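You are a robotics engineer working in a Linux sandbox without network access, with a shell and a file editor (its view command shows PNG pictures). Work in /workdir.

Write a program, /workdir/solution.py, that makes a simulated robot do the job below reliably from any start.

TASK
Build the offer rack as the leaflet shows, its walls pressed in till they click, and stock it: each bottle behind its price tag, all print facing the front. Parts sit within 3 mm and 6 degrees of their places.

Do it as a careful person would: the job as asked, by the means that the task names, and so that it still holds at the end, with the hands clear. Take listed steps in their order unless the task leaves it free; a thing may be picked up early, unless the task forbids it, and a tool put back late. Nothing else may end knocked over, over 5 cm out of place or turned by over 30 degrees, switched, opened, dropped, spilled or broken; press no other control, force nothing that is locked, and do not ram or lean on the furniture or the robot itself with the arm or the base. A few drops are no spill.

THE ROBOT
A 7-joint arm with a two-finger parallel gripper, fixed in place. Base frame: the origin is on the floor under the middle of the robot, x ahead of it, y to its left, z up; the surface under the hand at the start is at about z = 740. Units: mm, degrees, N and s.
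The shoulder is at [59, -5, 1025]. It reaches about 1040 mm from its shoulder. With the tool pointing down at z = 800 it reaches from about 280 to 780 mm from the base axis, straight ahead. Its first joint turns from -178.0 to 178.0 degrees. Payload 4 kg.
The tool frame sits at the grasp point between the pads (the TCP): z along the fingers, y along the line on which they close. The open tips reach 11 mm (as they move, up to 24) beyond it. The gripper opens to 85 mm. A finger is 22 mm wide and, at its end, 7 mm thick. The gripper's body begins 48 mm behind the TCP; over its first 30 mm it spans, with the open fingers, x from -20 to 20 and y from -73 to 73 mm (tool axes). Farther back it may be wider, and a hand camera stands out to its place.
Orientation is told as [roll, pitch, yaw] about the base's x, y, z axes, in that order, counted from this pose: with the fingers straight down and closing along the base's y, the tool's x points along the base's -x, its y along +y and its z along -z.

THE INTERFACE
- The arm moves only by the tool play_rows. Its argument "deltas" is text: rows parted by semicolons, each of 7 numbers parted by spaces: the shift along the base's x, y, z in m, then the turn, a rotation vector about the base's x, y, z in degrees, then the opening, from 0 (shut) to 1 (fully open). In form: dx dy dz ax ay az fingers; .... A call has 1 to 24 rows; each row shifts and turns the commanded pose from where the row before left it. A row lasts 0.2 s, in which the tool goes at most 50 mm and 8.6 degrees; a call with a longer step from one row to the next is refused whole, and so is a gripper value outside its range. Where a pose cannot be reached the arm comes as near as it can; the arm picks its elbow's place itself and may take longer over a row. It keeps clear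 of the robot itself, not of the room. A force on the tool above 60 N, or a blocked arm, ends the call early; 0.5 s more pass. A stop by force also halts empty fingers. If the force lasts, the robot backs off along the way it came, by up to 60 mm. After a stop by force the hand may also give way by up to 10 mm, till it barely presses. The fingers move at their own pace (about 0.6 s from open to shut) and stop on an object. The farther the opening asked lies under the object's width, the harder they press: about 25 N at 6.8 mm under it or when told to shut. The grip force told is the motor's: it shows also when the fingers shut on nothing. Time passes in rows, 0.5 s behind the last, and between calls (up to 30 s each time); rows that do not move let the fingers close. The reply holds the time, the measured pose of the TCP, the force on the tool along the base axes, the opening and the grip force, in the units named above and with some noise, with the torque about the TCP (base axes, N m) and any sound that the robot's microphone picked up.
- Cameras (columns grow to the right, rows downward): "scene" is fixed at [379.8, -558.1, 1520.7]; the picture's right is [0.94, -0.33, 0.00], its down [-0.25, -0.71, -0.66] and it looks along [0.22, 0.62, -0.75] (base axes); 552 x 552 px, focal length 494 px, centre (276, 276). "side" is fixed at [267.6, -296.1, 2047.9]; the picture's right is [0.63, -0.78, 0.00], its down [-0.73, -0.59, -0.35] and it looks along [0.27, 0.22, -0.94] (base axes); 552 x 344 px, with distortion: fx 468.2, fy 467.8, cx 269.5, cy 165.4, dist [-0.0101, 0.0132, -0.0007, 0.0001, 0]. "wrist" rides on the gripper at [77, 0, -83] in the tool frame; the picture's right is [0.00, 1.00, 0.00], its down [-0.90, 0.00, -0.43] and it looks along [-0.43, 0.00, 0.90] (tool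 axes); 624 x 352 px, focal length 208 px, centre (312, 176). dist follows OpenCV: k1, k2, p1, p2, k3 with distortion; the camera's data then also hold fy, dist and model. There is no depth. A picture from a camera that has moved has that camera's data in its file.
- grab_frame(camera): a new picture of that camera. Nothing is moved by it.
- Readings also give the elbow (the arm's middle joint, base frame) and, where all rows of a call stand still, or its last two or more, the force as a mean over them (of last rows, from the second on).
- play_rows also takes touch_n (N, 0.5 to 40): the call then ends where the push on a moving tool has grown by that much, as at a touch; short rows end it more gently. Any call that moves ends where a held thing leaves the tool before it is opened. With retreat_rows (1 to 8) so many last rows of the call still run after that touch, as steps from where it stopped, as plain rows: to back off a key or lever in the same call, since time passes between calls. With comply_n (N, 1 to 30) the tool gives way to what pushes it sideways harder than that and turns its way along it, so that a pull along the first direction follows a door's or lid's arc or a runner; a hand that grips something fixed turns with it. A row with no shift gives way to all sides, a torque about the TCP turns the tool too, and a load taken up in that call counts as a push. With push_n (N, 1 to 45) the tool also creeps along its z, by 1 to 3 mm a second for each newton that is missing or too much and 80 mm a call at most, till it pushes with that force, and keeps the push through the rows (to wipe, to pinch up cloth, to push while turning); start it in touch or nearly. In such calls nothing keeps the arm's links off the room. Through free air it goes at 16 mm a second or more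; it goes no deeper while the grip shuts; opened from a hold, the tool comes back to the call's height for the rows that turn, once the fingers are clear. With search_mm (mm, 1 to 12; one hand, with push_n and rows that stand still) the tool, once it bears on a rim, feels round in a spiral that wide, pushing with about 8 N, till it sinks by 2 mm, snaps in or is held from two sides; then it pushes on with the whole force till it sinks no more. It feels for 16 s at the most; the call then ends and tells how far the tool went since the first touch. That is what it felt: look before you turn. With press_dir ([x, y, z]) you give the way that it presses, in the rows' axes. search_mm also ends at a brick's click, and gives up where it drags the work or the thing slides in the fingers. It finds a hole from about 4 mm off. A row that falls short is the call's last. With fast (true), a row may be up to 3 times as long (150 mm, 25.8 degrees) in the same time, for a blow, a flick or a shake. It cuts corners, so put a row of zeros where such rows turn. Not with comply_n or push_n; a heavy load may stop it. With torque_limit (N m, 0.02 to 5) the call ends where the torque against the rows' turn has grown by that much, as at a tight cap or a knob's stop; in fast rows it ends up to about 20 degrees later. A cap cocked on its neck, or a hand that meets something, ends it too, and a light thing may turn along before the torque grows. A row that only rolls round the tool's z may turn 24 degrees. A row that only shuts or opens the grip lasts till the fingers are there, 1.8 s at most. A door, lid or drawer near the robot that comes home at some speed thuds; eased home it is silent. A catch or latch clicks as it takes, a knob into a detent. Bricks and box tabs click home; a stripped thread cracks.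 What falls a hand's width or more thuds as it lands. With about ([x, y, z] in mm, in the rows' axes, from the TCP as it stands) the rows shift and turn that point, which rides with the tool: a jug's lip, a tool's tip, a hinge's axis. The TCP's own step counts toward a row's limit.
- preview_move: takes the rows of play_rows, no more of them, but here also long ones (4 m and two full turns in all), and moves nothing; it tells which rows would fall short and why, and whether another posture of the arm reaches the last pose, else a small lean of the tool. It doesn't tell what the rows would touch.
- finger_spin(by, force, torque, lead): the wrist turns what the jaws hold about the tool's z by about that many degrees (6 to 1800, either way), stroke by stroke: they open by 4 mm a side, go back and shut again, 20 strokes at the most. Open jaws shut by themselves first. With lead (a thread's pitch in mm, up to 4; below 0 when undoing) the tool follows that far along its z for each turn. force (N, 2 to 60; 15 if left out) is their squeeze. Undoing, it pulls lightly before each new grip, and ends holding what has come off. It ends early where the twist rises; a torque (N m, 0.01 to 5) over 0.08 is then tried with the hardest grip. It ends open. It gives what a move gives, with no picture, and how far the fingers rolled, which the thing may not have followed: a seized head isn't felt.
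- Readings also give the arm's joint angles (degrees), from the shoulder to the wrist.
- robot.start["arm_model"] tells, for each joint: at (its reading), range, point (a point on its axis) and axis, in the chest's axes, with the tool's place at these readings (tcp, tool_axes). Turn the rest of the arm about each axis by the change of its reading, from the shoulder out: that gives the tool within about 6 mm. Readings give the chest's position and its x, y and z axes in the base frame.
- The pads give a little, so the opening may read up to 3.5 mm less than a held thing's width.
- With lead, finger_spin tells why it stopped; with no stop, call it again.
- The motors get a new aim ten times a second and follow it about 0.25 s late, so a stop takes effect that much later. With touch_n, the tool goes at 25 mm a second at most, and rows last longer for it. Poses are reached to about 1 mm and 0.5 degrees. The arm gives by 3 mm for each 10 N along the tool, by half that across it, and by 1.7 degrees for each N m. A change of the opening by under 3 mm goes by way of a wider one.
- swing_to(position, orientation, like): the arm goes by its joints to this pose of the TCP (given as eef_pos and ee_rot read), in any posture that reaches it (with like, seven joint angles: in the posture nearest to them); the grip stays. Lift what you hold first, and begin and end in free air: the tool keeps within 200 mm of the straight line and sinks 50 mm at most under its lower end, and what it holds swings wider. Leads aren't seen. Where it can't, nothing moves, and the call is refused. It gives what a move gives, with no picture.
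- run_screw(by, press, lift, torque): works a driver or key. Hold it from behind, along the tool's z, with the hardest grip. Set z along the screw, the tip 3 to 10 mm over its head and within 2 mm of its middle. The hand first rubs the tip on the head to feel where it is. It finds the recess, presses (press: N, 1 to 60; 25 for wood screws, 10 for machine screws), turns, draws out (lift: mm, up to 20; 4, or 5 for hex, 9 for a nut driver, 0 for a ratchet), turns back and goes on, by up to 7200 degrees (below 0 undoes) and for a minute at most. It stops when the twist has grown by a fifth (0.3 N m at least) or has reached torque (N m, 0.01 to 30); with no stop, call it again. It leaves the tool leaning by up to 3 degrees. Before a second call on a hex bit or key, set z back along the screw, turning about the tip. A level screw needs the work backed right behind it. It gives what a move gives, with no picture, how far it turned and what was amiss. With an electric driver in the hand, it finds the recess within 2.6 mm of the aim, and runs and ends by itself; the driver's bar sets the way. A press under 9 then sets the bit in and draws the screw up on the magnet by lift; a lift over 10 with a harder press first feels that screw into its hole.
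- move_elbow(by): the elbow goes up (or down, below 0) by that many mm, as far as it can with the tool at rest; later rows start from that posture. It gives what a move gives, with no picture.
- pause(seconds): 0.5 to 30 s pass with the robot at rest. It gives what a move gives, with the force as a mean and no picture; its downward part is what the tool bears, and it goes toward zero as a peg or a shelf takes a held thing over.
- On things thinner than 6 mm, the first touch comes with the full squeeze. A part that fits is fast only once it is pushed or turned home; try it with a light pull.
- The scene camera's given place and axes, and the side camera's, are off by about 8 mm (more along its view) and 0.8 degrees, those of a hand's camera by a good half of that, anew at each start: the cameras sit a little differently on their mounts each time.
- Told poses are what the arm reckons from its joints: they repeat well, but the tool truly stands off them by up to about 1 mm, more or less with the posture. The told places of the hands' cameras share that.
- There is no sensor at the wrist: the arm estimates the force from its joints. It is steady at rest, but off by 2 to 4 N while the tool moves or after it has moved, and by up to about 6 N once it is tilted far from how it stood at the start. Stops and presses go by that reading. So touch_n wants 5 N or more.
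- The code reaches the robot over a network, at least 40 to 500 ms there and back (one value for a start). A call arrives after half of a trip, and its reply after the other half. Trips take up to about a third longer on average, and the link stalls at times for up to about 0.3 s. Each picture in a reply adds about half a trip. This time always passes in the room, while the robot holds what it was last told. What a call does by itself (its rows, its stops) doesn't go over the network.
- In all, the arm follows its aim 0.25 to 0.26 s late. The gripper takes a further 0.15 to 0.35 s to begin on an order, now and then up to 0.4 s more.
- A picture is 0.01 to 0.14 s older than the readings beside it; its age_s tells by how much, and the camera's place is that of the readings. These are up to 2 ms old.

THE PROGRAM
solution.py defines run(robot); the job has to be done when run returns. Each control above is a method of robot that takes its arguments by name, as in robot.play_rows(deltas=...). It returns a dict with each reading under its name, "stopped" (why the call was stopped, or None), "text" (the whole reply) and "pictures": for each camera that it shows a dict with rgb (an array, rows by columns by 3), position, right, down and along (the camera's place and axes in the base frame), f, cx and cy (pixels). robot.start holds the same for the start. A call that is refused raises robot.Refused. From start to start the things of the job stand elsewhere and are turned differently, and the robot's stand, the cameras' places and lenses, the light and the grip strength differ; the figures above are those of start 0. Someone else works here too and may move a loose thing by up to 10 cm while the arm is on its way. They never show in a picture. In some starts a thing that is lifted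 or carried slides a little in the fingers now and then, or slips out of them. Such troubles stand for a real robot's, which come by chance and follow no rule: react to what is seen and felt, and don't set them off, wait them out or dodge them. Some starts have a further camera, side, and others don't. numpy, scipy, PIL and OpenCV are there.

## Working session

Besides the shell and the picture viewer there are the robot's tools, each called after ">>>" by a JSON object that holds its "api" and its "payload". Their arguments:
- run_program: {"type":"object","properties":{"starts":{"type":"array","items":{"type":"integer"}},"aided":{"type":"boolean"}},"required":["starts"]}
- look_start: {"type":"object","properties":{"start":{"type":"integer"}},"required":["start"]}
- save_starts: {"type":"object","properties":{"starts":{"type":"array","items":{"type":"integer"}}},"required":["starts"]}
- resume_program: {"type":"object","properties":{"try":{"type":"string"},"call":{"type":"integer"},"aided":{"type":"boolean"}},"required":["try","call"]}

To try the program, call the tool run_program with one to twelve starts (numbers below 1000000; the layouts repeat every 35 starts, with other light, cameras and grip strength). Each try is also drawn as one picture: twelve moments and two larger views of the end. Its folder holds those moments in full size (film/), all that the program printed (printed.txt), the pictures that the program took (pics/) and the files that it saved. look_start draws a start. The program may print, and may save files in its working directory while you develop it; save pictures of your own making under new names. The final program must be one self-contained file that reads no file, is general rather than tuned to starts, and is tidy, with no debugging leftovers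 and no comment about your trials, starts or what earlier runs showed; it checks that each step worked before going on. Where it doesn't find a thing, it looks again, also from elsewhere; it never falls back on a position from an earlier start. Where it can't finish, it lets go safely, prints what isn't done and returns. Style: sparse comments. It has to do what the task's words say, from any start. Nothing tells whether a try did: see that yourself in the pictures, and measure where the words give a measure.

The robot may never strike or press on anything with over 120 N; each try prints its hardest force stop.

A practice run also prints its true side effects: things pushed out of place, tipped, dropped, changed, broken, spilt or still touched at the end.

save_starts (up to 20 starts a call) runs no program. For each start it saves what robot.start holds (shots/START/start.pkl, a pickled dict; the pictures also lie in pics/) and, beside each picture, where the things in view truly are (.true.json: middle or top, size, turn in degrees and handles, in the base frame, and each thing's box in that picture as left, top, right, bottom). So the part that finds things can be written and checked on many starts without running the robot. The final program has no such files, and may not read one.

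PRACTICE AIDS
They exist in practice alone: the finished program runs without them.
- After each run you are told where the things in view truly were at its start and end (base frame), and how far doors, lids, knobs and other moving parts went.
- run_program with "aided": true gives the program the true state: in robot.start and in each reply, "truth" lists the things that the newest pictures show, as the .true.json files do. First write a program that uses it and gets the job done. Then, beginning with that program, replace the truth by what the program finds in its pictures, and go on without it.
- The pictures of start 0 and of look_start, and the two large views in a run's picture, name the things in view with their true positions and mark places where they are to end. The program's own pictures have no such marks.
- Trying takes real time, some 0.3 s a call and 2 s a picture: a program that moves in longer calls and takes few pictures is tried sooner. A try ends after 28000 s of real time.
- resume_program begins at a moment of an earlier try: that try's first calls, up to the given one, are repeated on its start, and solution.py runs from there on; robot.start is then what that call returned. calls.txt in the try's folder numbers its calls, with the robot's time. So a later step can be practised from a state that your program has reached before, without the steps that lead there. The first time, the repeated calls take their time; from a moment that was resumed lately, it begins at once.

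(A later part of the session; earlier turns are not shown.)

```bash
cd /workdir; cat src/g_job.py
```

```text
# ---------------------------------------------------------------- the job

# Survey poses: distance and bearing from the base, height, turn about the tool, outward tilt.
SURVEY = ((450, 17, 1060, -28, 0), (450, 48, 1060, -28, 0), (450, -14, 1060, -28, 0),
          (690, -6, 1070, 180, 12), (690, 18, 1070, 180, 12), (690, 42, 1070, 180, 12))
WIDER_SURVEY = ((600, 60, 1060, -90, 0), (600, 32, 1060, -90, 0), (600, 4, 1060, -90, 0),
                (520, -28, 1060, -90, 0), (400, 0, 1040, 180, -8), (400, 38, 1040, 180, -8))
TRIES = 26


def survey_pose(distance, heading, height, turn, tilt):
    return Pose(rot(2, heading) @ (distance, 0, height), rot(2, heading) @ rot(1, -tilt) @ rot(2, turn) @ TOOL_DOWN)


def poses_over_plinth(world):
    """The plinth seen with the hand turned four ways tells how the camera sits on its mount."""
    middle = world.plinth.pose.p
    frame, route = flat(*middle[:2], bearing(middle)), Route(world.obstacles(), 85)
    for turn, x, y in ((180, -40, -50), (90, 0, -10), (-90, -80, 20), (-25, -30, 60)):
        poses = (frame @ Pose(np.array([x - tilt, y, height]), rot(1, -tilt) @ rot(2, turn) @ TOOL_DOWN)
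                 for height, tilt in product((170, 215, 260), (8, 25, -10)))
        yield from islice((pose for pose in poses if posture(pose)[0] < 4 and route.clearance(pose) > 30), 1)


class Job:
    def __init__(self, robot):
        self.robot, self.arm, self.world = robot, Arm(robot), World()
        self.lost, self.calibrated, self.doubts, self.alarms = True, False, [], []
        self.tries, self.placings = Counter(), Counter()
        self.errors = Mishap, robot.Refused, ValueError, IndexError

    def travel(self, goal, then=None):
        self.arm.travel(goal, self.world.obstacles(self.arm.part), then)

    # ------------------------------------------------------------ looking

    def look(self):
        picture = self.robot.grab_frame(camera="wrist")["pictures"]["wrist"]
        return self.world.view(picture, self.arm.pose, self.arm.opening)

    def views_from(self, poses):
        for pose in poses:
            try:
                self.travel(pose)
            except Mishap:
                continue
            self.arm.grip(85)
            yield self.look()

    def survey(self):
        """Find everything from high up, and from further places if something is missing."""
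        world = self.world
        views = self.doubts + list(self.views_from(survey_pose(*place) for place in SURVEY))
        if not views or world.find_all(views):
            views += self.views_from(survey_pose(*place) for place in WIDER_SURVEY)
            if not views or PLINTH in world.find_all(views):
                raise Mishap("the plinth was not found")
        if not self.calibrated:
            views += self.views_from(poses_over_plinth(world))
            world.calibrate(views)
            world.find_all(views)
            self.calibrated = True

    def confirm(self, views, thing):
        """Measure the thing afresh, and make sure that nothing else in sight has been moved."""
        world = self.world
        gone = world.vanished(views[-1:], self.arm.part)
        if world.over_rack(thing.middle) and not world.track_rack(views):
            gone.append(world.plinth)
        if thing is not world.plinth and not world.track(views, thing):
            gone.append(thing)
        for lost in gone:
            # An alarm that two surveys have not borne out is not heeded again.
            if sum(shape is lost.shape and np.linalg.norm(point - lost.middle) < 10 for shape, point in self.alarms) < 2:
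                self.alarms.append((lost.shape, lost.middle))
                self.doubts = self.doubts[-1:] + views[-1:] * (self.arm.part is None)
                raise Mishap(f"the {lost.shape.name} is not where it was")

    def examine(self, thing, near):
        """Measure a thing from two sides, or from more till its label has been read."""
        views = []
        for view in self.views_from(islice(viewpoints(self.world, thing, near), 5)):
            views.append(view)
            if len(views) > 1:
                self.confirm(views, thing)
                if self.world.turn_by_label(views, thing):
                    break
        return views

    # ------------------------------------------------------------ handling

    def take(self, part, pick, views):
        """Close the fingers on the part."""
        arm, planned = self.arm, part.pose
        away = UP if part.upright else -pick.entry.R[:, 2]
        arm.grip(pick.gap)
        self.travel(pick.entry.shifted(HOVER * away), pick.closing)
        self.confirm(views + [self.look()], part)
        entry, closing = (part.pose @ planned.inverse() @ pose for pose in (pick.entry, pick.closing))
        if not arm.near(entry.shifted(HOVER * away), 8, 10):
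            raise Mishap(f"the {part.shape.name} has shifted")
        self.doubts = []
        arm.go(entry.shifted(HOVER * away))
        stages, force = ((15, -5), 5) if pick.by_foot else ((15, 0), 9)
        if arm.approach(entry, stages, force, away) > 5:
            arm.withdraw(HOVER, away)
            raise Mishap(f"the fingers met something above the {part.shape.name}")
        if pick.closing is not pick.entry:
            arm.slide(closing, 6)
        width = FOOT if pick.by_foot else part.shape.width
        arm.grip(min(width + 7, pick.gap))
        arm.grip(0)
        if not arm.holding(width):
            arm.grip(pick.gap)
            arm.withdraw(HOVER, away)
            raise Mishap(f"the fingers missed the {part.shape.name}")
        hold = pick.hold @ Pose(closing.local(arm.pose.p) * (1, 0, 1), np.eye(3))
        arm.part, arm.hold, arm.width, arm.origin, part.askew = part, hold, width, part.pose, False

    def let_go(self, pose, gap, away=UP):
        arm = self.arm
        arm.part.pose, arm.part = pose, None
        arm.grip(gap)
        arm.withdraw(HOVER, away)

    def stand(self, rest, pedestal=None):
        """Stand the held part on the table or on a bottle's cap."""
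        arm, world = self.arm, self.world
        goal = rest @ arm.hold
        self.travel(goal.raised(30 if pedestal else HOVER), goal)
        if arm.approach(goal, (22, -35), 5) > SAG + 6:
            world.clutter = np.vstack([world.clutter, rest.apply(arm.part.shape.skin)])
            arm.withdraw(20)
            raise Mishap(f"something is in the way of the {arm.part.shape.name}")
        self.let_go(rest, arm.width + 13, -goal.R[:, 2] if pedestal else UP)

    def drag(self, part, move):
        """Press on a lying part with the shut fingers and pull it along."""
        arm, touch = self.arm, move.pick.entry
        arm.grip(0)
        self.travel(touch.raised(HOVER), touch)
        arm.approach(touch, (10, -25), 5)
        arm.slide(arm.aim.shifted(move.stroke), 7, push_n=8, press_dir=[0, 0, -1])
        arm.aim, part.pose = arm.pose, move.goal
        arm.withdraw(HOVER)

    def carry_to(self, place):
        """Bring the held part over its place in the rack."""
        arm, world, shape = self.arm, self.world, self.arm.part.shape
        goal = world.plinth.pose @ place @ arm.hold
        front = -world.plinth.pose.R[:, 1] * (shape.lift > HOVER)
        for distance in (22, 14, 7, 0):
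            wait = goal.raised(shape.lift).shifted(distance * front)
            if posture(goal, wait)[0] < posture(goal)[0] + 6:
                break
        self.travel(wait, goal)
        self.confirm([self.look()], world.plinth)
        arm.go((world.plinth.pose @ place @ arm.hold).raised(shape.lift))

    def put(self, place):
        """Lower the held part into its place and let go of it there."""
        arm, part = self.arm, self.arm.part
        shape, pose = part.shape, self.world.plinth.pose @ place
        goal = pose @ arm.hold
        arm.clicked = False
        if isinstance(shape, Bottle):
            home = arm.approach(goal, (22, 6, -12), 6) < SAG + 5
        else:
            home = self.insert(goal, shape.clicks)
        if not home:
            arm.slide(goal.raised(shape.lift + SAG), 8)
            raise Mishap(f"the {shape.name} did not go into its place")
        self.let_go(pose, shape.release_gap)
        part.place = place if shape.clicks else None

    def insert(self, goal, clicks):
        """Feel a foot into its pocket, and press a wall till it clicks; False if it does not go home."""
        arm = self.arm
        height = arm.approach(goal, (FOOT + 16, FOOT + 3, -6), 7)
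        if height > FOOT + SAG + 5:
            return False
        within = height < FOOT / 2
        if not (within or arm.clicked):
            within = "sank" in arm.press(14 if clicks else 9, search_mm=4) or arm.pose.p[2] - goal.p[2] < FOOT / 2
        if not clicks or arm.clicked:
            return within or arm.clicked
        for force in (14, 20, 26) if within else ():
            if not arm.clicked:
                arm.press(force)
        arm.press(2)
        return arm.clicked or arm.resists_pull()

    def put_away(self):
        """Free the hand: stand the part on bare table, or else put it back, or else down right here."""
        arm = self.arm
        for last_resort in (False, False, True):
            try:
                if arm.part:
                    self.stand(not last_resort and rest_for(self.world, arm.part, arm.hold)[1] or arm.origin)
            except self.errors as mishap:
                print(mishap)
        if arm.part:
            arm.approach(arm.aim, (-400,), 5)
            self.let_go(arm.part.pose, arm.width + 13)

    def shift_plinth(self):
        """Slide the plinth nearer if some place on it is beyond the arm."""
        arm, world = self.arm, self.world
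        shift = plan_shift(world)
        if shift is None:
            return
        hold, gap, width, there = shift
        arm.grip(gap)
        self.travel((world.plinth.pose @ hold).raised(75), world.plinth.pose @ hold)
        self.confirm([self.look()], world.plinth)
        grip = world.plinth.pose @ hold
        arm.go(grip.raised(30))
        if arm.approach(grip, (12, 0), 8) < 3:
            arm.grip(0)
            if arm.holding(width):
                arm.slide(there @ hold, 5)
                world.move_rack(there)
            arm.grip(gap)
        arm.withdraw(75)
        self.confirm([self.look()], world.plinth)

    # ------------------------------------------------------------ the steps

    def choose(self, shape, place):
        """The part to work on, and the hand's likely pose at it. One that is under way comes first."""
        world = self.world
        parts = [thing for thing in world.loose if thing.shape is shape]
        if not parts:
            raise Mishap(f"no {shape.name} was found")
        for part in parts:
            if world.over_rack(part.middle) or part.pose.p[2] > TABLE + 60:
                return part, self.arm.aim
        move, part = min(((plan_move(world, part, place), part) for part in parts), key=lambda option: option[0].cost)
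        return part, move.pick.entry if move.pick else self.arm.aim

    def accept(self, part, placings):
        """Take a tag or bottle as done if it is seen in its place. Each correction allows it a little more."""
        if isinstance(part.shape, Bottle):
            part.place = self.world.place_near(part, min(1.6 + 0.3 * placings, 2.8), min(3 + 0.5 * placings, 5.5))
        elif not part.shape.clicks:
            part.place = self.world.place_near(part, 4, 8)
        return part.place

    def perform(self, part, move, views):
        arm, world = self.arm, self.world
        if not move.pick:
            raise Mishap(f"the {part.shape.name} cannot be reached")
        if move.stroke is not None:
            return self.drag(part, move)
        self.take(part, move.pick, views)
        if not move.nudge:
            arm.withdraw(HOVER)
            if not move.place:
                return self.stand(move.goal, move.pedestal)
            self.carry_to(move.place)
        elif not arm.resists_pull():
            arm.slide((world.plinth.pose @ move.place @ arm.hold).raised(max(6, part.pose.p[2] - move.goal.p[2])), 2, touch_n=8)
        self.put(move.place)

    def advance(self, shape, place):
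        """Bring a part one move nearer to this place, or else clear the way for it."""
        world = self.world
        part, near = self.choose(shape, place)
        views = self.examine(part, near)
        if views and self.accept(part, self.placings[place]):
            return
        move = plan_move(world, part, place)
        if move.pedestal:
            self.examine(move.pedestal, move.pick.entry)
            move = plan_move(world, part, place)
        for thing, plan in clearings(world, part) if move.cost >= HOPELESS else ():
            if (clearing := plan()).cost < HOPELESS:
                views = self.examine(thing, clearing.pick.entry)
                return self.perform(thing, plan(), views)
        self.perform(part, move, views)
        self.placings[place] += bool(move.place)

    def recover(self):
        """Free the hand and find everything again."""
        if self.world.things:
            self.put_away()
            self.arm.withdraw(25)
        self.survey()
        self.lost = False
        if all(thing.upright and not self.world.over_rack(thing.middle) for thing in self.world.loose):
            self.shift_plinth()

    def open_steps(self):
        return [(shape, place) for shape, place in STEPS if not self.world.part_at(place)]

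    def complete(self):
        """Work through the open steps in their order; False if one of them will not succeed."""
        while steps := self.open_steps():
            self.tries[steps[0]] += 1
            if self.tries[steps[0]] > TRIES:
                return False
            try:
                self.recover() if self.lost else self.advance(*steps[0])
            except self.errors as mishap:
                print(mishap)
                self.lost = True
        return True

    def run(self):
        done = self.complete()
        for shape, place in STEPS:
            if done and not shape.clicks:
                self.world.part_at(place).place, self.placings[place] = None, TRIES
                done = self.complete()
        try:
            self.put_away()
            self.travel(survey_pose(*SURVEY[0]))
        except self.errors as mishap:
            print(mishap)
        missing = [shape.name for shape, _ in self.open_steps()]
        print("Not in place: " + ", ".join(missing) if missing else "The rack is built and stocked.")


def run(robot):
    Job(robot).run()
```

```bash
cd /workdir; cat src/f_arm.py src/c_kin.py
```

```text
# ---------------------------------------------------------------- arm control

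SAG = 14.0


class Mishap(Exception):
    """A step did not go as planned; it may be tried again."""


class Arm:
    def __init__(self, robot):
        self.robot, self.reply = robot, robot.start
        self.aim, self.gap = self.pose, 85.0
        self.part = self.hold = self.width = self.origin = None
        self.clicked = False

    @property
    def pose(self):
        turn = Rotation.from_euler("xyz", self.reply["ee_rot"], degrees=True).as_matrix()
        return Pose(np.array(self.reply["eef_pos"], float), turn @ TOOL_DOWN)

    @property
    def joints(self):
        return np.array(self.reply["joint angles"], float)

    @property
    def opening(self):
        return float(self.reply["finger_gap"])

    def holding(self, width):
        return max(1.2, width - 6) < self.opening < width + 3

    def note(self, reply):
        self.reply, part = reply, self.part
        self.clicked |= any(word in str(reply.get("heard", "")) for word in ("snap", "click"))
        if reply["stopped"]:
            self.aim = self.pose
        if part:
            part.pose = self.pose @ self.hold.inverse()
            if not self.holding(self.width):
                self.part, part.pose = None, flat(*part.pose.p[:2], part.pose.yaw)
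                raise Mishap(f"the {part.shape.name} slipped out of the fingers")

    def rows(self, steps, **options):
        text = ";".join(" ".join(f"{v:.6f}" for v in (*step[:3] / 1000, *step[3:], self.gap / 85)) for step in steps)
        self.note(self.robot.play_rows(deltas=text, **options))
        return self.reply["stopped"]

    def still(self, rows=1, **options):
        return self.rows([np.zeros(6)] * rows, **options)

    def grip(self, gap):
        if abs(gap - self.gap) >= 3:
            self.gap = gap
            self.still()

    def slide(self, goal, pace=36, **options):
        """Straight to the goal; returns why the arm stopped early, if it did."""
        step = self.aim.step_to(goal)
        left = int(max(np.linalg.norm(step[:3]) / pace, np.linalg.norm(step[3:]) / min(pace, 8))) + 1
        step = step / left
        while left:
            rows = min(left, 24)
            left -= rows
            self.aim = self.aim.stepped(step * rows)
            if self.rows([step] * rows, **options):
                return self.reply["stopped"]
        return None

    def near(self, goal, distance=2.0, angle=1.2):
        return self.pose.near(goal, distance, angle)

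    def go(self, goal, pace=36):
        """Straight to the goal through free air."""
        for _ in range(3):
            stopped = self.slide(goal, pace)
            if self.near(goal):
                return
            self.aim = self.pose
            if stopped and np.linalg.norm(self.reply["force"]) > 15:
                break
        if not self.near(goal, 6, 4):
            raise Mishap("the arm fell short of its pose")

    def approach(self, goal, stages, force, away=UP):
        """Feel the way to the goal, making up for the arm's own error at each stage; returns how far off it ends."""
        error = np.zeros(3)
        for distance in stages:
            if distance < (self.pose.p - goal.p) @ away - 2:
                if self.slide(goal.shifted(distance * away - error), 4, touch_n=force):
                    break
                error = self.pose.p - self.aim.p
                error = np.clip(error - away * (error @ away), -1.5, 1.5)
        return (self.pose.p - goal.p) @ away

    def press(self, force, **options):
        stopped = self.still(5, push_n=force, press_dir=[0, 0, -1], **options)
        self.aim = self.pose
        return stopped or ""

    def resists_pull(self):
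        return bool(self.slide(self.aim.raised(6), 2, touch_n=8))

    def withdraw(self, by, away=UP):
        self.slide(self.aim.shifted(by * away), 14)
        self.aim = self.aim if self.near(self.aim) else self.pose

    def jump(self, goal, like):
        turn = Rotation.from_matrix(goal.R @ TOOL_DOWN).as_euler("xyz", degrees=True)
        reply = self.robot.swing_to(position=goal.p.tolist(), orientation=turn.tolist(), like=like.tolist())
        self.aim = goal
        self.note(reply)

    def swing(self, qa, qb, goal=None, depth=0):
        """By the joints from qa to qb, in shorter hops where the robot refuses a long one."""
        goal = goal or forward(qb)[0]
        try:
            self.jump(goal, qb)
        except self.robot.Refused:
            if depth == 3:
                self.go(goal)
            else:
                self.swing(qa, (qa + qb) / 2, None, depth + 1)
                self.swing((qa + qb) / 2, qb, goal, depth + 1)

    def route(self, obstacles):
        """Leaves room for a held part to sag in the fingers."""
        if not self.part:
            return Route(obstacles, min(85.0, self.opening))
        skin = self.part.shape.skin
        return Route(obstacles, self.opening, self.hold.local(np.vstack([skin, skin[skin[:, 2] < 12] - SAG * UP])))

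    def travel(self, goal, obstacles, then=None):
        """To any pose by a clear way, in a posture that also suits the pose `then`."""
        cost, qs = posture(goal, then or goal)
        if not np.isfinite(cost):
            cost, qs = posture(goal)
        if not np.isfinite(cost):
            raise Mishap("a pose is out of reach")
        route = self.route(obstacles)
        step = self.aim.step_to(goal)
        if (abs(qs[0] - self.joints).max() < 32 and np.linalg.norm(step[:2]) < 170
                and route.line_clear(self.aim, goal)):
            return self.go(goal)
        way = route.find(self.aim, self.joints, goal, qs[0])
        if way is None:
            raise Mishap("no clear way was found")
        out, path, into = way
        for pose in out[1:]:
            self.go(pose)
        for k in range(1, len(path)):
            self.swing(path[k - 1], path[k], into[0] if k == len(path) - 1 else None)
        for pose in into:
            if not self.near(pose):
                self.go(pose)

# ---------------------------------------------------------------- arm and hand model

SHOULDER = np.array([60.0, 0.0, 1024.7])
UPPER_ARM, FOREARM, HAND = 420.8, 314.4, 309.5
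CAMERA = Pose(np.array([77.0, 0, -83]), rot(1, -25.5) @ rot(2, 90))
JOINT_LIMITS = np.array([175, 126, 175, 145, 175, 117, 175.0])
JOINT_COMFORT = np.array([20, 20, 20, 8, 20, 14, 20.0])
SWIVELS = np.array([0, 12, -12, 25, -25, 38, -38, 52, -52, 66, -66.0])


def forward(q):
    """Tool pose and elbow place at the joint angles q."""
    upper = rot(2, q[0]) @ rot(1, q[1])
    fore = upper @ rot(2, -q[2]) @ rot(1, q[3])
    tool = fore @ rot(2, -q[4]) @ rot(1, q[5]) @ rot(2, 180 - q[6])
    elbow = SHOULDER + UPPER_ARM * upper[:, 2]
    return Pose(elbow + FOREARM * fore[:, 2] + HAND * tool[:, 2], tool), elbow


@lru_cache(maxsize=256)
def postures(pose):
    """Joint angles for each elbow swivel and wrist side, and how awkward they are (inf: out of range)."""
    reach = pose.p - HAND * pose.R[:, 2] - SHOULDER
    span = np.linalg.norm(reach)
    if not 200 < span < UPPER_ARM + FOREARM - 4:
        return np.zeros((2 * len(SWIVELS), 7)), np.full(2 * len(SWIVELS), np.inf)
    line = reach / span
    side = unit(np.cross(UP, line))
    along = (span ** 2 + UPPER_ARM ** 2 - FOREARM ** 2) / (2 * span)
    a = np.radians(SWIVELS)[:, None]
    elbow = along * line + np.sqrt(UPPER_ARM ** 2 - along ** 2) * (np.cos(a) * np.cross(line, side) + np.sin(a) * side)

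    def aim(v):
        return np.degrees([np.arctan2(v[:, 1], v[:, 0]), np.arccos(np.clip(unit(v)[:, 2], -1, 1))])

    q1, q2 = aim(elbow)
    frame = rot(2, q1) @ rot(1, q2)
    q3, q4 = aim(np.einsum("nij,ni->nj", frame, reach - elbow))
    frame = frame @ rot(2, q3) @ rot(1, q4)
    q5, q6 = aim(pose.R[:, 2] @ frame)
    frame = frame @ rot(2, q5) @ rot(1, q6)
    q7, _ = aim(pose.R[:, 0] @ frame)
    q = np.r_[np.c_[q1, q2, -q3, q4, -q5, q6, wrap(180 - q7)], np.c_[q1, q2, -q3, q4, wrap(180 - q5), -q6, wrap(-q7)]]
    room, bend = JOINT_LIMITS - abs(q), abs(q[:, 5])
    cost = (np.tile(SWIVELS, 2) / 45) ** 2 + 4 * (np.maximum(0, 1 - room / JOINT_COMFORT) ** 2).sum(1)
    cost += 4 * np.maximum(0, 1 - bend / 30) ** 2 + 4 * np.maximum(0, 1 - q[:, 3] / 35) ** 2
    cost += (q[:, 4] / 120) ** 4 + 1.5 * (q[:, 5] < 0)
    return q, np.where((room.min(1) > 3) & (bend > 8), cost, np.inf)


def posture(*poses):
    """One elbow place that serves all the poses: (awkwardness, joint angles for each)."""
    qs, costs = map(np.array, zip(*map(postures, poses)))
    cost = costs.max(0)
    cost[abs(np.diff(qs, axis=0)).max((0, 2), initial=0) > 60] = np.inf
    best = cost.argmin()
    return cost[best], qs[:, best]


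def tip_reach(gap):
    return 24 - 57.15 * (1 - np.sqrt(1 - ((gap / 2 - 5) / 57.15) ** 2))


def hand_boxes(gap):
    """Boxes (low corner, high corner) in the tool frame; y stands for both sides."""
    tip, g = tip_reach(gap), gap / 2
    return np.array([
        [(-11, g, tip - 38), (11, g + 13, tip)],
        [(-15, g, tip - 52), (15, g + 30, tip - 38)],
        [(-20, 6, -58), (20, min(g + 43, 74), tip - 50)],
        [(-20, 0, -95), (20, 74, -58)],
        [(-20, 0, -105), (20, 43, -48)],
        [(-38, 0, -270), (38, 38, -103)],
        [(-59, 0, -123), (-30, 20, -84)],
        [(35, 0, -128), (102, 17, -83)],
        [(30, 0, -170), (82, 47, -143)],
        [(-48, 0, -355), (48, 48, -262)],
    ])


def box_distance(boxes, points):
    outside = np.maximum(np.maximum(boxes[:, :1] - points, points - boxes[:, 1:]), 0)
    return np.sqrt((outside ** 2).sum(2).min(initial=1e6))


def hand_clearance(tool, gap, points, first=0):
    """Least distance from the hand to the points; far ones count as 60 mm."""
    p = tool.local(points)
    p[:, 1] = abs(p[:, 1])
    near = (p[:, 1] < 135) & (abs(p[:, 0] - 20) < 145) & (p[:, 2] < 85)
    return min(60.0, box_distance(hand_boxes(gap)[first:], p[near]))


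def hand_bottom(tool, gap, first=0):
    boxes, up = hand_boxes(gap)[first:], tool.R[2]
    lowest = np.minimum(boxes[:, 0] * up, boxes[:, 1] * up)
    lowest[:, 1] = -boxes[:, 1, 1] * abs(up[1])
    return tool.p[2] + lowest.sum(1).min()
```

```bash
cd /workdir; cat src/d1_view.py src/d2_fit.py
```

```text
# ---------------------------------------------------------------- pictures

# Each paint's shades: share, then mean and spread of log red/green, blue/green and brightness against wood.
PALETTE = (
    (WOOD, 1.0, (0.00, 0.00, 0.00), (0.03, 0.035, 0.12)),
    (WOOD, 0.1, (0.01, -0.01, -0.35), (0.035, 0.045, 0.22)),
    (FLOOR, 1.0, (0.29, -0.37, -1.20), (0.07, 0.13, 0.28)),
    (WHITE, 0.7, (-0.19, 0.25, 0.42), (0.035, 0.045, 0.22)),
    (WHITE, 0.1, (-0.19, 0.24, -0.13), (0.04, 0.05, 0.31)),
    (WHITE, 0.2, (-0.13, 0.17, -0.03), (0.04, 0.04, 0.23)),
    (RED, 0.5, (0.33, 0.13, -0.36), (0.17, 0.07, 0.24)),
    (RED, 0.3, (0.33, -0.04, -0.92), (0.10, 0.11, 0.24)),
    (RED, 0.3, (0.85, 0.06, -0.85), (0.22, 0.13, 0.32)),
    (RED, 0.2, (0.06, 0.235, -1.00), (0.07, 0.035, 0.28)),
    (BLUE, 0.8, (-0.39, 0.33, -0.01), (0.05, 0.05, 0.28)),
    (BLUE, 0.2, (-0.30, 0.26, -0.18), (0.05, 0.05, 0.28)),
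    (DARK, 0.8, (-0.19, 0.28, -0.74), (0.04, 0.05, 0.25)),
    (DARK, 0.3, (-0.10, 0.16, -0.90), (0.04, 0.06, 0.32)),
    (DARK, 0.2, (-0.16, 0.22, -1.60), (0.07, 0.08, 0.35)),
    (PURPLE, 0.5, (0.12, 0.60, -0.79), (0.06, 0.16, 0.24)),
    (PURPLE, 0.3, (-0.02, 0.52, -0.24), (0.06, 0.14, 0.30)),
    (PURPLE, 0.3, (0.10, 0.91, -0.16), (0.06, 0.12, 0.16)),
    (PURPLE, 0.1, (-0.14, 0.54, -0.90), (0.05, 0.08, 0.25)),
    (YELLOW, 0.3, (-0.08, -0.47, -0.24), (0.05, 0.23, 0.24)),
    (YELLOW, 0.8, (0.00, -0.95, -0.70), (0.06, 0.33, 0.24)),
)
# Further shades for level faces that are seen from straight above, and how narrow their glare is.
GLARING = (((WOOD, 2.0, (-0.05, 0.08, 0.06), (0.04, 0.05, 0.15)), 1.0),
           ((DARK, 2.0, (-0.13, 0.17, -0.12), (0.04, 0.05, 0.17)), 0.3))


def log_colour(rgb):
    red, green, blue = np.log(cv2.GaussianBlur(rgb.astype(np.float32), (0, 0), 0.7) + 10).transpose(2, 0, 1)
    return np.dstack([red - green, blue - green, (red + green + blue) / 3])


def wood_colour(colour, usable, tint):
    """The colour that the table's wood has, or would have, at each pixel."""
    small = colour[::8, ::8]
    lit = usable * np.clip((small[..., 2] - 3.7) / 0.5, 0, 1)
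    around = wood = usual = np.r_[tint, 4.8]
    for _ in range(4):
        weight = lit * np.exp(-(((small - around)[..., :2] / (0.04, 0.05)) ** 2).sum(2) / 2)
        wood = (np.tensordot(weight, small, 2) + 20 * usual) / (weight.sum() + 20)
        near = cv2.GaussianBlur(np.dstack([small * weight[..., None], weight]), (0, 0), 4)
        around = (near[..., :3] + 0.03 * wood) / (near[..., 3:] + 0.03)
    return cv2.resize(around.astype(np.float32), colour.shape[1::-1])


def paint_odds(colour, glare):
    """How likely each pixel is to show each paint."""
    odds = np.zeros((OTHER + 1, *glare.shape), np.float32)
    odds[OTHER] = 0.3
    channels = np.ascontiguousarray(colour.transpose(2, 0, 1))
    for (paint, share, mean, spread), narrow in (*product(PALETTE, [0]), *GLARING):
        off = sum(((channel - m) / s) ** 2 for channel, m, s in zip(channels, mean, spread))
        density = np.exp(-np.minimum(off, 60) / 2) * np.float32(share / np.prod(spread))
        odds[paint] += density * glare ** narrow if narrow else density
    return odds / odds.sum(0)


class View:
    """One picture of the wrist camera."""

    def __init__(self, picture, tool, gap, tint, mount):
        self.rgb, self.tool, self.gap = np.asarray(picture["rgb"])[..., :3], tool, gap
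        u, _, vt = np.linalg.svd(np.array([picture["right"], picture["down"], picture["along"]]).T)
        self.told = Pose(np.array(picture["position"], float), u @ vt)
        self.focal, self.centre = picture["f"], np.array([picture["cx"], picture["cy"]]) - 0.5
        self.size = np.array(self.rgb.shape[1::-1])
        grid = np.mgrid[0.5:self.size[1]:2, 0.5:self.size[0]:2][::-1].transpose(1, 2, 0)
        self.rays = np.dstack([(grid - self.centre) / self.focal, np.ones(grid.shape[:2])])
        self.remount(mount)
        colour, rays = log_colour(self.rgb), unit(self.rays @ self.told.R.T)
        glare = np.exp(-(rays[..., :2] ** 2).sum(2) / 0.04)
        usable = (self.open[::2, ::2] * (rays[..., 2] < -0.2) * (1 - glare) ** 2)[::4, ::4]
        if tint is None:
            ground = (self.told.p + rays * (TABLE - self.told.p[2]) / np.minimum(rays[..., 2:], -0.1))[::4, ::4]
            middle = np.hypot(*(ground[..., :2] - (520, 120)).transpose(2, 0, 1)) < 230
            tint = np.median(colour[::8, ::8][middle & (usable > 0.5)], 0)[:2]
        self.tint = tint
        self.odds = paint_odds(colour - wood_colour(colour, usable, tint), cv2.resize(glare, self.size))
        self.channels = self.rgb.astype(np.float32)

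    def remount(self, mount):
        """Take this as the camera's true pose against its told one (None: not yet known)."""
        self.camera = self.told @ (mount or HERE)
        self.layers = {}
        slack = 1.0 if mount else 4.0
        hand = np.zeros(self.rgb.shape[:2], np.uint8)
        for (low, high), side in product(hand_boxes(self.gap)[:4], (1, -1)):
            corners = np.array(list(product(*zip(low - slack, high + slack)))) * (1, side, 1)
            pixels, _ = self.project(self.tool.apply(corners))
            cv2.fillConvexPoly(hand, cv2.convexHull(pixels.round().astype(np.int32)), 1)
        self.open = np.pad(hand[1:-1, 1:-1] == 0, 1)

    def project(self, points, camera=None):
        seen = (camera or self.camera).local(points)
        return seen[..., :2] / np.maximum(seen[..., 2:], 5) * self.focal + self.centre, seen[..., 2]

    def index(self, pixels, depth):
        """Row and column of each pixel, and whether it is in the picture and clear of the hand."""
        column, row = (np.clip(pixels[..., k] + 0.5, 0, self.size[k] - 1).astype(int) for k in (0, 1))
        return row, column, self.open[row, column] & (depth > 20)

    def sample(self, image, pixels):
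        where = pixels.reshape(len(pixels), -1, 2).astype(np.float32)
        values = cv2.remap(image, where, None, cv2.INTER_LINEAR, borderMode=cv2.BORDER_REPLICATE)
        return values.reshape(pixels.shape[:-1] + image.shape[2:])

    def layer(self, shape, pose):
        """The window that a thing covers, with its depth and paint there, at half size."""
        if (shape, pose) not in self.layers:
            pixels, ahead = self.project(pose.apply(shape.corners))
            low, high = (np.clip(corner / 2, 0, self.size // 2).astype(int) for corner in (pixels.min(0), pixels.max(0) + 2))
            window = slice(low[1], high[1] * (ahead.max() > 0)), slice(low[0], high[0])
            eye = pose.inverse() @ self.camera
            rays = self.rays[window].reshape(-1, 3) @ eye.R.T
            depth = np.min([solid.hit(eye.p, rays) for solid in shape.solids], 0)
            paint = shape.paint(eye.p + np.minimum(depth, 1e4)[:, None] * rays)
            size = self.rays[window].shape[:2]
            self.layers[shape, pose] = window, depth.reshape(size), paint.reshape(size)
        return self.layers[shape, pose]

    def render(self, things):
        """Depth, paint and index of the nearest thing at each pixel, at half size."""
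        depth = np.full(self.rays.shape[:2], np.inf, np.float32)
        paint, owner = np.full((2, *depth.shape), -1, np.int8)
        for k, thing in enumerate(things):
            window, own_depth, own_paint = self.layer(thing.shape, thing.pose)
            nearer = own_depth < depth[window]
            depth[window][nearer], paint[window][nearer], owner[window][nearer] = own_depth[nearer], own_paint[nearer], k
        return depth, paint, owner


# ---------------------------------------------------------------- fitting shapes to pictures

SHIFT_AND_TURN = np.array([1, 1, 1, 1.5, 1.5, 1.5])
RANDOM = np.random.default_rng(0)


class Backdrop:
    """A view together with what the known things already account for in it."""

    def __init__(self, view, known):
        self.view = view
        self.depth, self.paint, _ = view.render(known)

    @cached_property
    def sight(self):
        """How deep the view is clear at each pixel."""
        return (cv2.resize(self.depth, self.view.size, interpolation=cv2.INTER_NEAREST) * np.where(self.view.open, 1, -1)).ravel() + 3

    @cached_property
    def known(self):
        """For each paint, the pixels at and around known things of that paint."""
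        wide = [cv2.dilate(np.uint8(self.paint == paint), np.ones((3, 3))) for paint in range(OTHER + 1)]
        return np.repeat(np.repeat(np.array(wide, bool), 2, 1), 2, 2)

    @cached_property
    def gain(self):
        """What each pixel says for a new thing of each paint."""
        return np.minimum(self.view.odds - 0.35 * self.telling, np.float32(1) - self.known * np.float32(0.95)).ravel()

    @cached_property
    def telling(self):
        """For each paint, how far each pixel can speak against it: shade between things and glare on grey do not."""
        odds, behind = self.view.odds, np.repeat(np.repeat(self.paint, 2, 0), 2, 1)
        telling = np.repeat(1 - odds[DARK:DARK + 1] * (behind > WOOD), len(odds), 0)
        telling[WHITE], telling[DARK] = 1 - odds[DARK], 1 - odds[WHITE] * (behind == WOOD)
        return telling

    def weigh(self, patches, p, R):
        """For each pose and patch: the area in sight, and the pixel's number."""
        view, (points, areas, _) = self.view, patches
        lens = np.r_[np.c_[view.focal * np.eye(2), view.centre + 0.5], [UP]] @ view.camera.R.T
        to_picture = np.concatenate([lens @ R, ((p - view.camera.p) @ lens.T)[..., None]], 2).astype(np.float32)
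        column, row, depth = to_picture.transpose(1, 0, 2) @ np.c_[points, np.ones(len(points))].T.astype(np.float32)
        eye = np.einsum("pi,pij->pj", view.camera.p - p, R)
        eye = np.c_[eye, -np.ones(len(p))] / np.linalg.norm(eye - points.mean(0), axis=1)[:, None]
        facing = eye.astype(np.float32) @ np.c_[areas, dot(areas, points)].T.astype(np.float32)
        depth = np.maximum(depth, 0.1)
        column, row = (np.clip(a / depth, 0, size - 1).astype(np.int32) for a, size in zip((column, row), view.size.tolist()))
        pixel = row * int(view.size[0]) + column
        return np.maximum(facing, 0) * (self.sight.take(pixel) > depth), pixel

    def score(self, patches, p, R):
        """The area that shows the right paint, less that which shows another."""
        area, pixel = self.weigh(patches, p, R)
        return np.einsum("ps,ps->p", area, self.gain.take(pixel + (patches[2] * len(self.sight)).astype(np.int32)))

    def tally(self, thing):
        """The thing's area in sight against another paint, and how much of that shows its own, and bare wood."""
        patches, view = thing.shape.patches, self.view
        area, pixel = (a[0] for a in self.weigh(patches, thing.pose.p[None], thing.pose.R[None]))
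        row, column = np.divmod(pixel, view.size[0])
        own = patches[2], row, column
        return np.array([self.telling[own], view.odds[own], view.odds[WOOD, row, column]]) @ (area * ~self.known[own])


def search(patches, backdrops, poses, freedom, spreads, middle, axes=np.eye(3)):
    """Improve on the best of the poses by ever smaller random steps about their point `middle`."""
    p, R = poses.p.reshape(-1, 3), poses.R.reshape(-1, 3, 3)
    for k, spread in enumerate((*spreads, 0)):
        share = 70 if len(p) > 400 else 200 if spread else len(patches[0])
        few = [part[:share] for part in patches]
        scores = sum(backdrop.score(few, p, R) for backdrop in backdrops) * len(patches[0]) / len(few[0])
        order = np.argsort(-scores)
        if not spread:
            return scores[order[0]], Pose(p[order[0]], R[order[0]])
        kept = order[:max(3, 16 >> k)]
        pick = np.resize(kept, 200 if freedom.all() else 110)
        steps = RANDOM.normal(size=(len(pick), 6)) * spread * freedom * SHIFT_AND_TURN @ np.kron(np.eye(2), axes.T)
        steps[:len(kept)] = 0
        turned = Rotation.from_rotvec(steps[:, 3:], degrees=True).as_matrix() @ R[pick]
        p, R = p[pick] + steps[:, :3] + (R[pick] - turned) @ middle, turned


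class Outline:
    """The edges of a thing that a view can show, with their pixels and outward normals."""

    def __init__(self, backdrop, thing):
        view, shape, pose = backdrop.view, thing.shape, thing.pose
        points, along, a, b = shape.edges
        eye = pose.inverse() @ view.camera
        to_eye = unit(eye.p - points)
        face_a, face_b = dot(a, to_eye), dot(b, to_eye)
        rim = face_a * face_b < 0
        crease = (np.minimum(face_a, face_b) > 0.12) & (abs(dot(a, b) - 0.85) > 0.149) & shape.creases_show
        pixels, depth = view.project(pose.apply(points))
        tangent = view.project(pose.apply(points + along))[0] - pixels
        normal = unit(tangent)[:, ::-1] * (1, -1)
        outward = view.project(pose.apply(points + unit(a + b)))[0] - pixels
        normal *= np.where(dot(normal, outward) < 0, -1, 1)[:, None]
        keep = (rim | crease) & (abs(dot(along, to_eye)) < 0.96)
        for offset in (-3, 3):
            row, column, clear = view.index(pixels + offset * normal, depth)
            keep &= clear & (backdrop.depth[row // 2, column // 2] > depth - 5)
        paint = shape.paint(points - 0.3 * np.where((face_a > face_b)[:, None], b, a))
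        keep &= ~rim | (backdrop.paint[row // 2, column // 2] != paint)
        k = np.flatnonzero(keep)
        rays = np.c_[(pixels[k] + 1.5 * normal[k] * rim[k, None] - view.centre) / view.focal, np.ones(len(k))] @ eye.R.T
        own = np.min([solid.hit(eye.p, rays) for solid in shape.solids], 0)
        k = k[np.where(rim[k], np.isinf(own), own > depth[k] - 2)]
        self.view, self.points, self.rim, self.paint = view, pose.apply(points[k]), rim[k], paint[k]
        self.pixels, self.depth, self.normal = pixels[k], depth[k], normal[k]
        self.backdrop, self.behind = backdrop, backdrop.paint[row[k] // 2, column[k] // 2]
        self.length = np.minimum(np.linalg.norm(tangent[k], axis=1) * shape.edge_step / 3, 1)

    def leak(self):
        """Just outside the outline: how far each pixel is from what should lie behind the thing."""
        row, column, _ = self.view.index(self.pixels + 3 * self.normal, self.depth)
        odds, k = self.view.odds[:, row, column], np.arange(len(row))
        expected = self.backdrop.known[:, row, column]
        expected[WOOD] = True
        expected[DARK] |= (self.behind > WOOD) & (self.paint != DARK)
        return np.where(self.behind < 0, odds[self.paint, k], 1 - (odds * expected).sum(0))[self.rim]

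    def own_paint(self, offsets):
        where = self.pixels[:, None] + offsets[:, None] * self.normal[:, None]
        row, column, _ = self.view.index(where, self.depth[:, None])
        return self.view.odds[self.paint[:, None], row, column]

    def match(self, reach):
        """How far outward each edge lies in the picture, and how sure that is."""
        offsets = np.arange(-reach - 2, reach + 2.1, 0.5)
        line = self.pixels[:, None] + offsets[:, None] * self.normal[:, None]
        aside = self.normal[:, None, ::-1] * (1, -1)
        profile = sum(self.view.sample(self.view.channels, line + k * aside) for k in (-1, 0, 1)) / 3
        slope = np.linalg.norm(gaussian_filter1d(profile, 1.3, axis=1, order=1), axis=2)
        strength = slope / (slope + 0.05 * profile.mean((1, 2))[:, None] + 1)
        drop = np.clip(self.own_paint(offsets - 1.5) - self.own_paint(offsets + 2), 0, 1)
        strength *= np.where(self.rim[:, None], 0.15 + 0.85 * drop, 0.8 * (reach < 3.5))
        peak = (slope > np.roll(slope, 1, 1)) & (slope >= np.roll(slope, -1, 1)) & (abs(offsets) <= reach)
        strength *= peak
        k, best = np.arange(len(slope)), np.argmax(strength * np.exp(-(offsets / reach) ** 2 * 0.7), 1).clip(1, len(offsets) - 2)
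        before, at, after = (slope[k, best + i] for i in (-1, 0, 1))
        return offsets[best] + np.clip(0.25 * (before - after) / (before - 2 * at + after - 1e-6), -0.3, 0.3), strength[k, best] ** 2 * self.length

    def leverage(self, pivot):
        """Pixels outward for each mm of shift and each degree of turn about the pivot."""
        view = self.view
        inward = -dot(self.normal, self.pixels - view.centre)
        shift = np.c_[self.normal * view.focal, inward] / self.depth[:, None] @ view.camera.R.T
        return np.c_[shift, np.radians(np.cross(self.points - pivot, shift))]


def solve(jacobian, offsets, weights, spread, scale, so_far=0):
    """A robust least-squares step; the whole way from the start is weighed by its spread."""
    jacobian, drawn = jacobian * spread, so_far / np.where(spread > 0, spread, 1)
    step = np.zeros(len(spread))
    for width in (2 * scale, scale, scale):
        trust = weights / (1 + ((offsets - jacobian @ step) / width) ** 2) / max(scale, 0.7) ** 2
        normal = jacobian.T @ (jacobian * trust[:, None]) + np.eye(len(spread))
        step = np.linalg.solve(normal, jacobian.T @ (trust * offsets) - drawn)
    return step * spread


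def about(pivot, step):
    """The motion of a step that turns about the pivot."""
    return Pose(pivot, np.eye(3)).stepped(step) @ Pose(-pivot, np.eye(3))


def refine(views, group, others, spread, reaches=(4, 2.5, 2), axes=np.eye(3), pivot=None):
    """Move the things of a group as one till their edges meet those in the views."""
    pivot = group[0].middle if pivot is None else pivot
    frame, so_far = np.kron(np.eye(2), axes), np.zeros(6)
    for reach in reaches:
        outlines = [Outline(Backdrop(view, [other for other in (*others, *group) if other is not thing]), thing)
                    for view, thing in product(views, group)]
        outlines = [outline for outline in outlines if len(outline.points)]
        if not outlines:
            break
        offsets, weights = np.hstack([outline.match(reach) for outline in outlines])
        jacobian = np.vstack([outline.leverage(pivot) for outline in outlines]) @ frame
        step = solve(jacobian, offsets, weights, spread, reach / 4, so_far)
        so_far += step
        for thing in group:
            thing.pose = about(pivot, frame @ step) @ thing.pose
    return so_far


def quality(backdrops, thing):
    """Near 1 where the thing's paint fills its outline and ends there, in more than one view."""
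    area, right, _ = sum(backdrop.tally(thing) for backdrop in backdrops)
    leak = np.concatenate([Outline(backdrop, thing).leak() for backdrop in backdrops])
    return right / (area + 0.03 * thing.shape.area) - 0.8 * (leak.sum() + 2) / (len(leak) + 4)


def pocket_contrast(backdrops, plinth):
    """How closely the plinth's darker patches agree with its pockets."""
    top = sheet((-71, -81, PLINTH_TOP), (142, 0, 0), (0, 162, 0), 2.5)
    pocket = np.any([(abs(top[:, :2] - (x, y)) < (w / 2, d / 2)).all(1) for x, y, w, d in PLINTH.pockets], 0)
    total = 0
    for backdrop in backdrops:
        view = backdrop.view
        pixels, depth = view.project(plinth.pose.apply(top))
        row, column, clear = view.index(pixels, depth)
        clear &= view.odds[[WHITE, DARK]][:, row, column].sum(0) > 0.5
        if min(clear[pocket].mean(), clear[~pocket].mean()) > 0.3:
            total -= clear.mean() * np.corrcoef(view.channels[row, column, 1][clear], pocket[clear])[0, 1]
    return total


def read_label(backdrops, bottle, favour):
    """By what angle the bottle's label is turned from its pose, and how well it fits then. Small turns get the favour."""
    angles, heights = np.arange(-179, 180, 2.0), np.arange(17.5, 54, 1.5)[:, None]
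    outward = rot(2, angles - 90)[:, :, 0]
    points = bottle.pose.apply(Bottle.radius * outward + heights[..., None] * UP)
    model = sum(light * np.clip((b - a) / 4 + 0.5 - abs(angles - (a + b) / 2) / 2, 0, 1) * (low <= heights) * (heights <= high)
                for a, b, low, high, light in bottle.shape.blocks)
    model = gaussian_filter1d(model, 1.2, axis=1, mode="wrap")
    turned = np.array([np.roll(model, k, 1).ravel() for k in range(-90, 90)])
    agree, model_spread, seen_spread = np.zeros(180), np.full(180, 0.5), 0.05
    for backdrop in backdrops:
        view = backdrop.view
        pixels, depth = view.project(points)
        row, column, clear = view.index(pixels, depth)
        nearest = cv2.erode(backdrop.depth, np.ones((3, 3)))[row // 2, column // 2]
        facing = dot(outward @ bottle.pose.R.T, unit(view.camera.p - points))
        weight = (clear * (nearest > depth - 3) * np.maximum(facing - 0.15, 0) * np.minimum(200 / depth, 1.3) ** 2).ravel()
        if weight.sum() > 10:
            red, green, blue = view.sample(view.channels, pixels).reshape(-1, 3).T + 5
            pale = np.minimum(green / np.maximum(red, blue), 1)
            pale -= pale @ weight / weight.sum()
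            agree += turned @ (weight * pale)
            model_spread += turned ** 2 @ weight - (turned @ weight) ** 2 / weight.sum()
            seen_spread += pale ** 2 @ weight
    fit = agree / np.sqrt(model_spread * seen_spread)
    k = (fit + favour * (abs(np.arange(-180, 180, 2)) < 22)).argmax()
    before, at, after = fit.take([k - 1, k, k + 1], mode="wrap")
    return 2 * (k - 90) + np.clip((before - after) / (before - 2 * at + after - 1e-9), -1, 1), at
```

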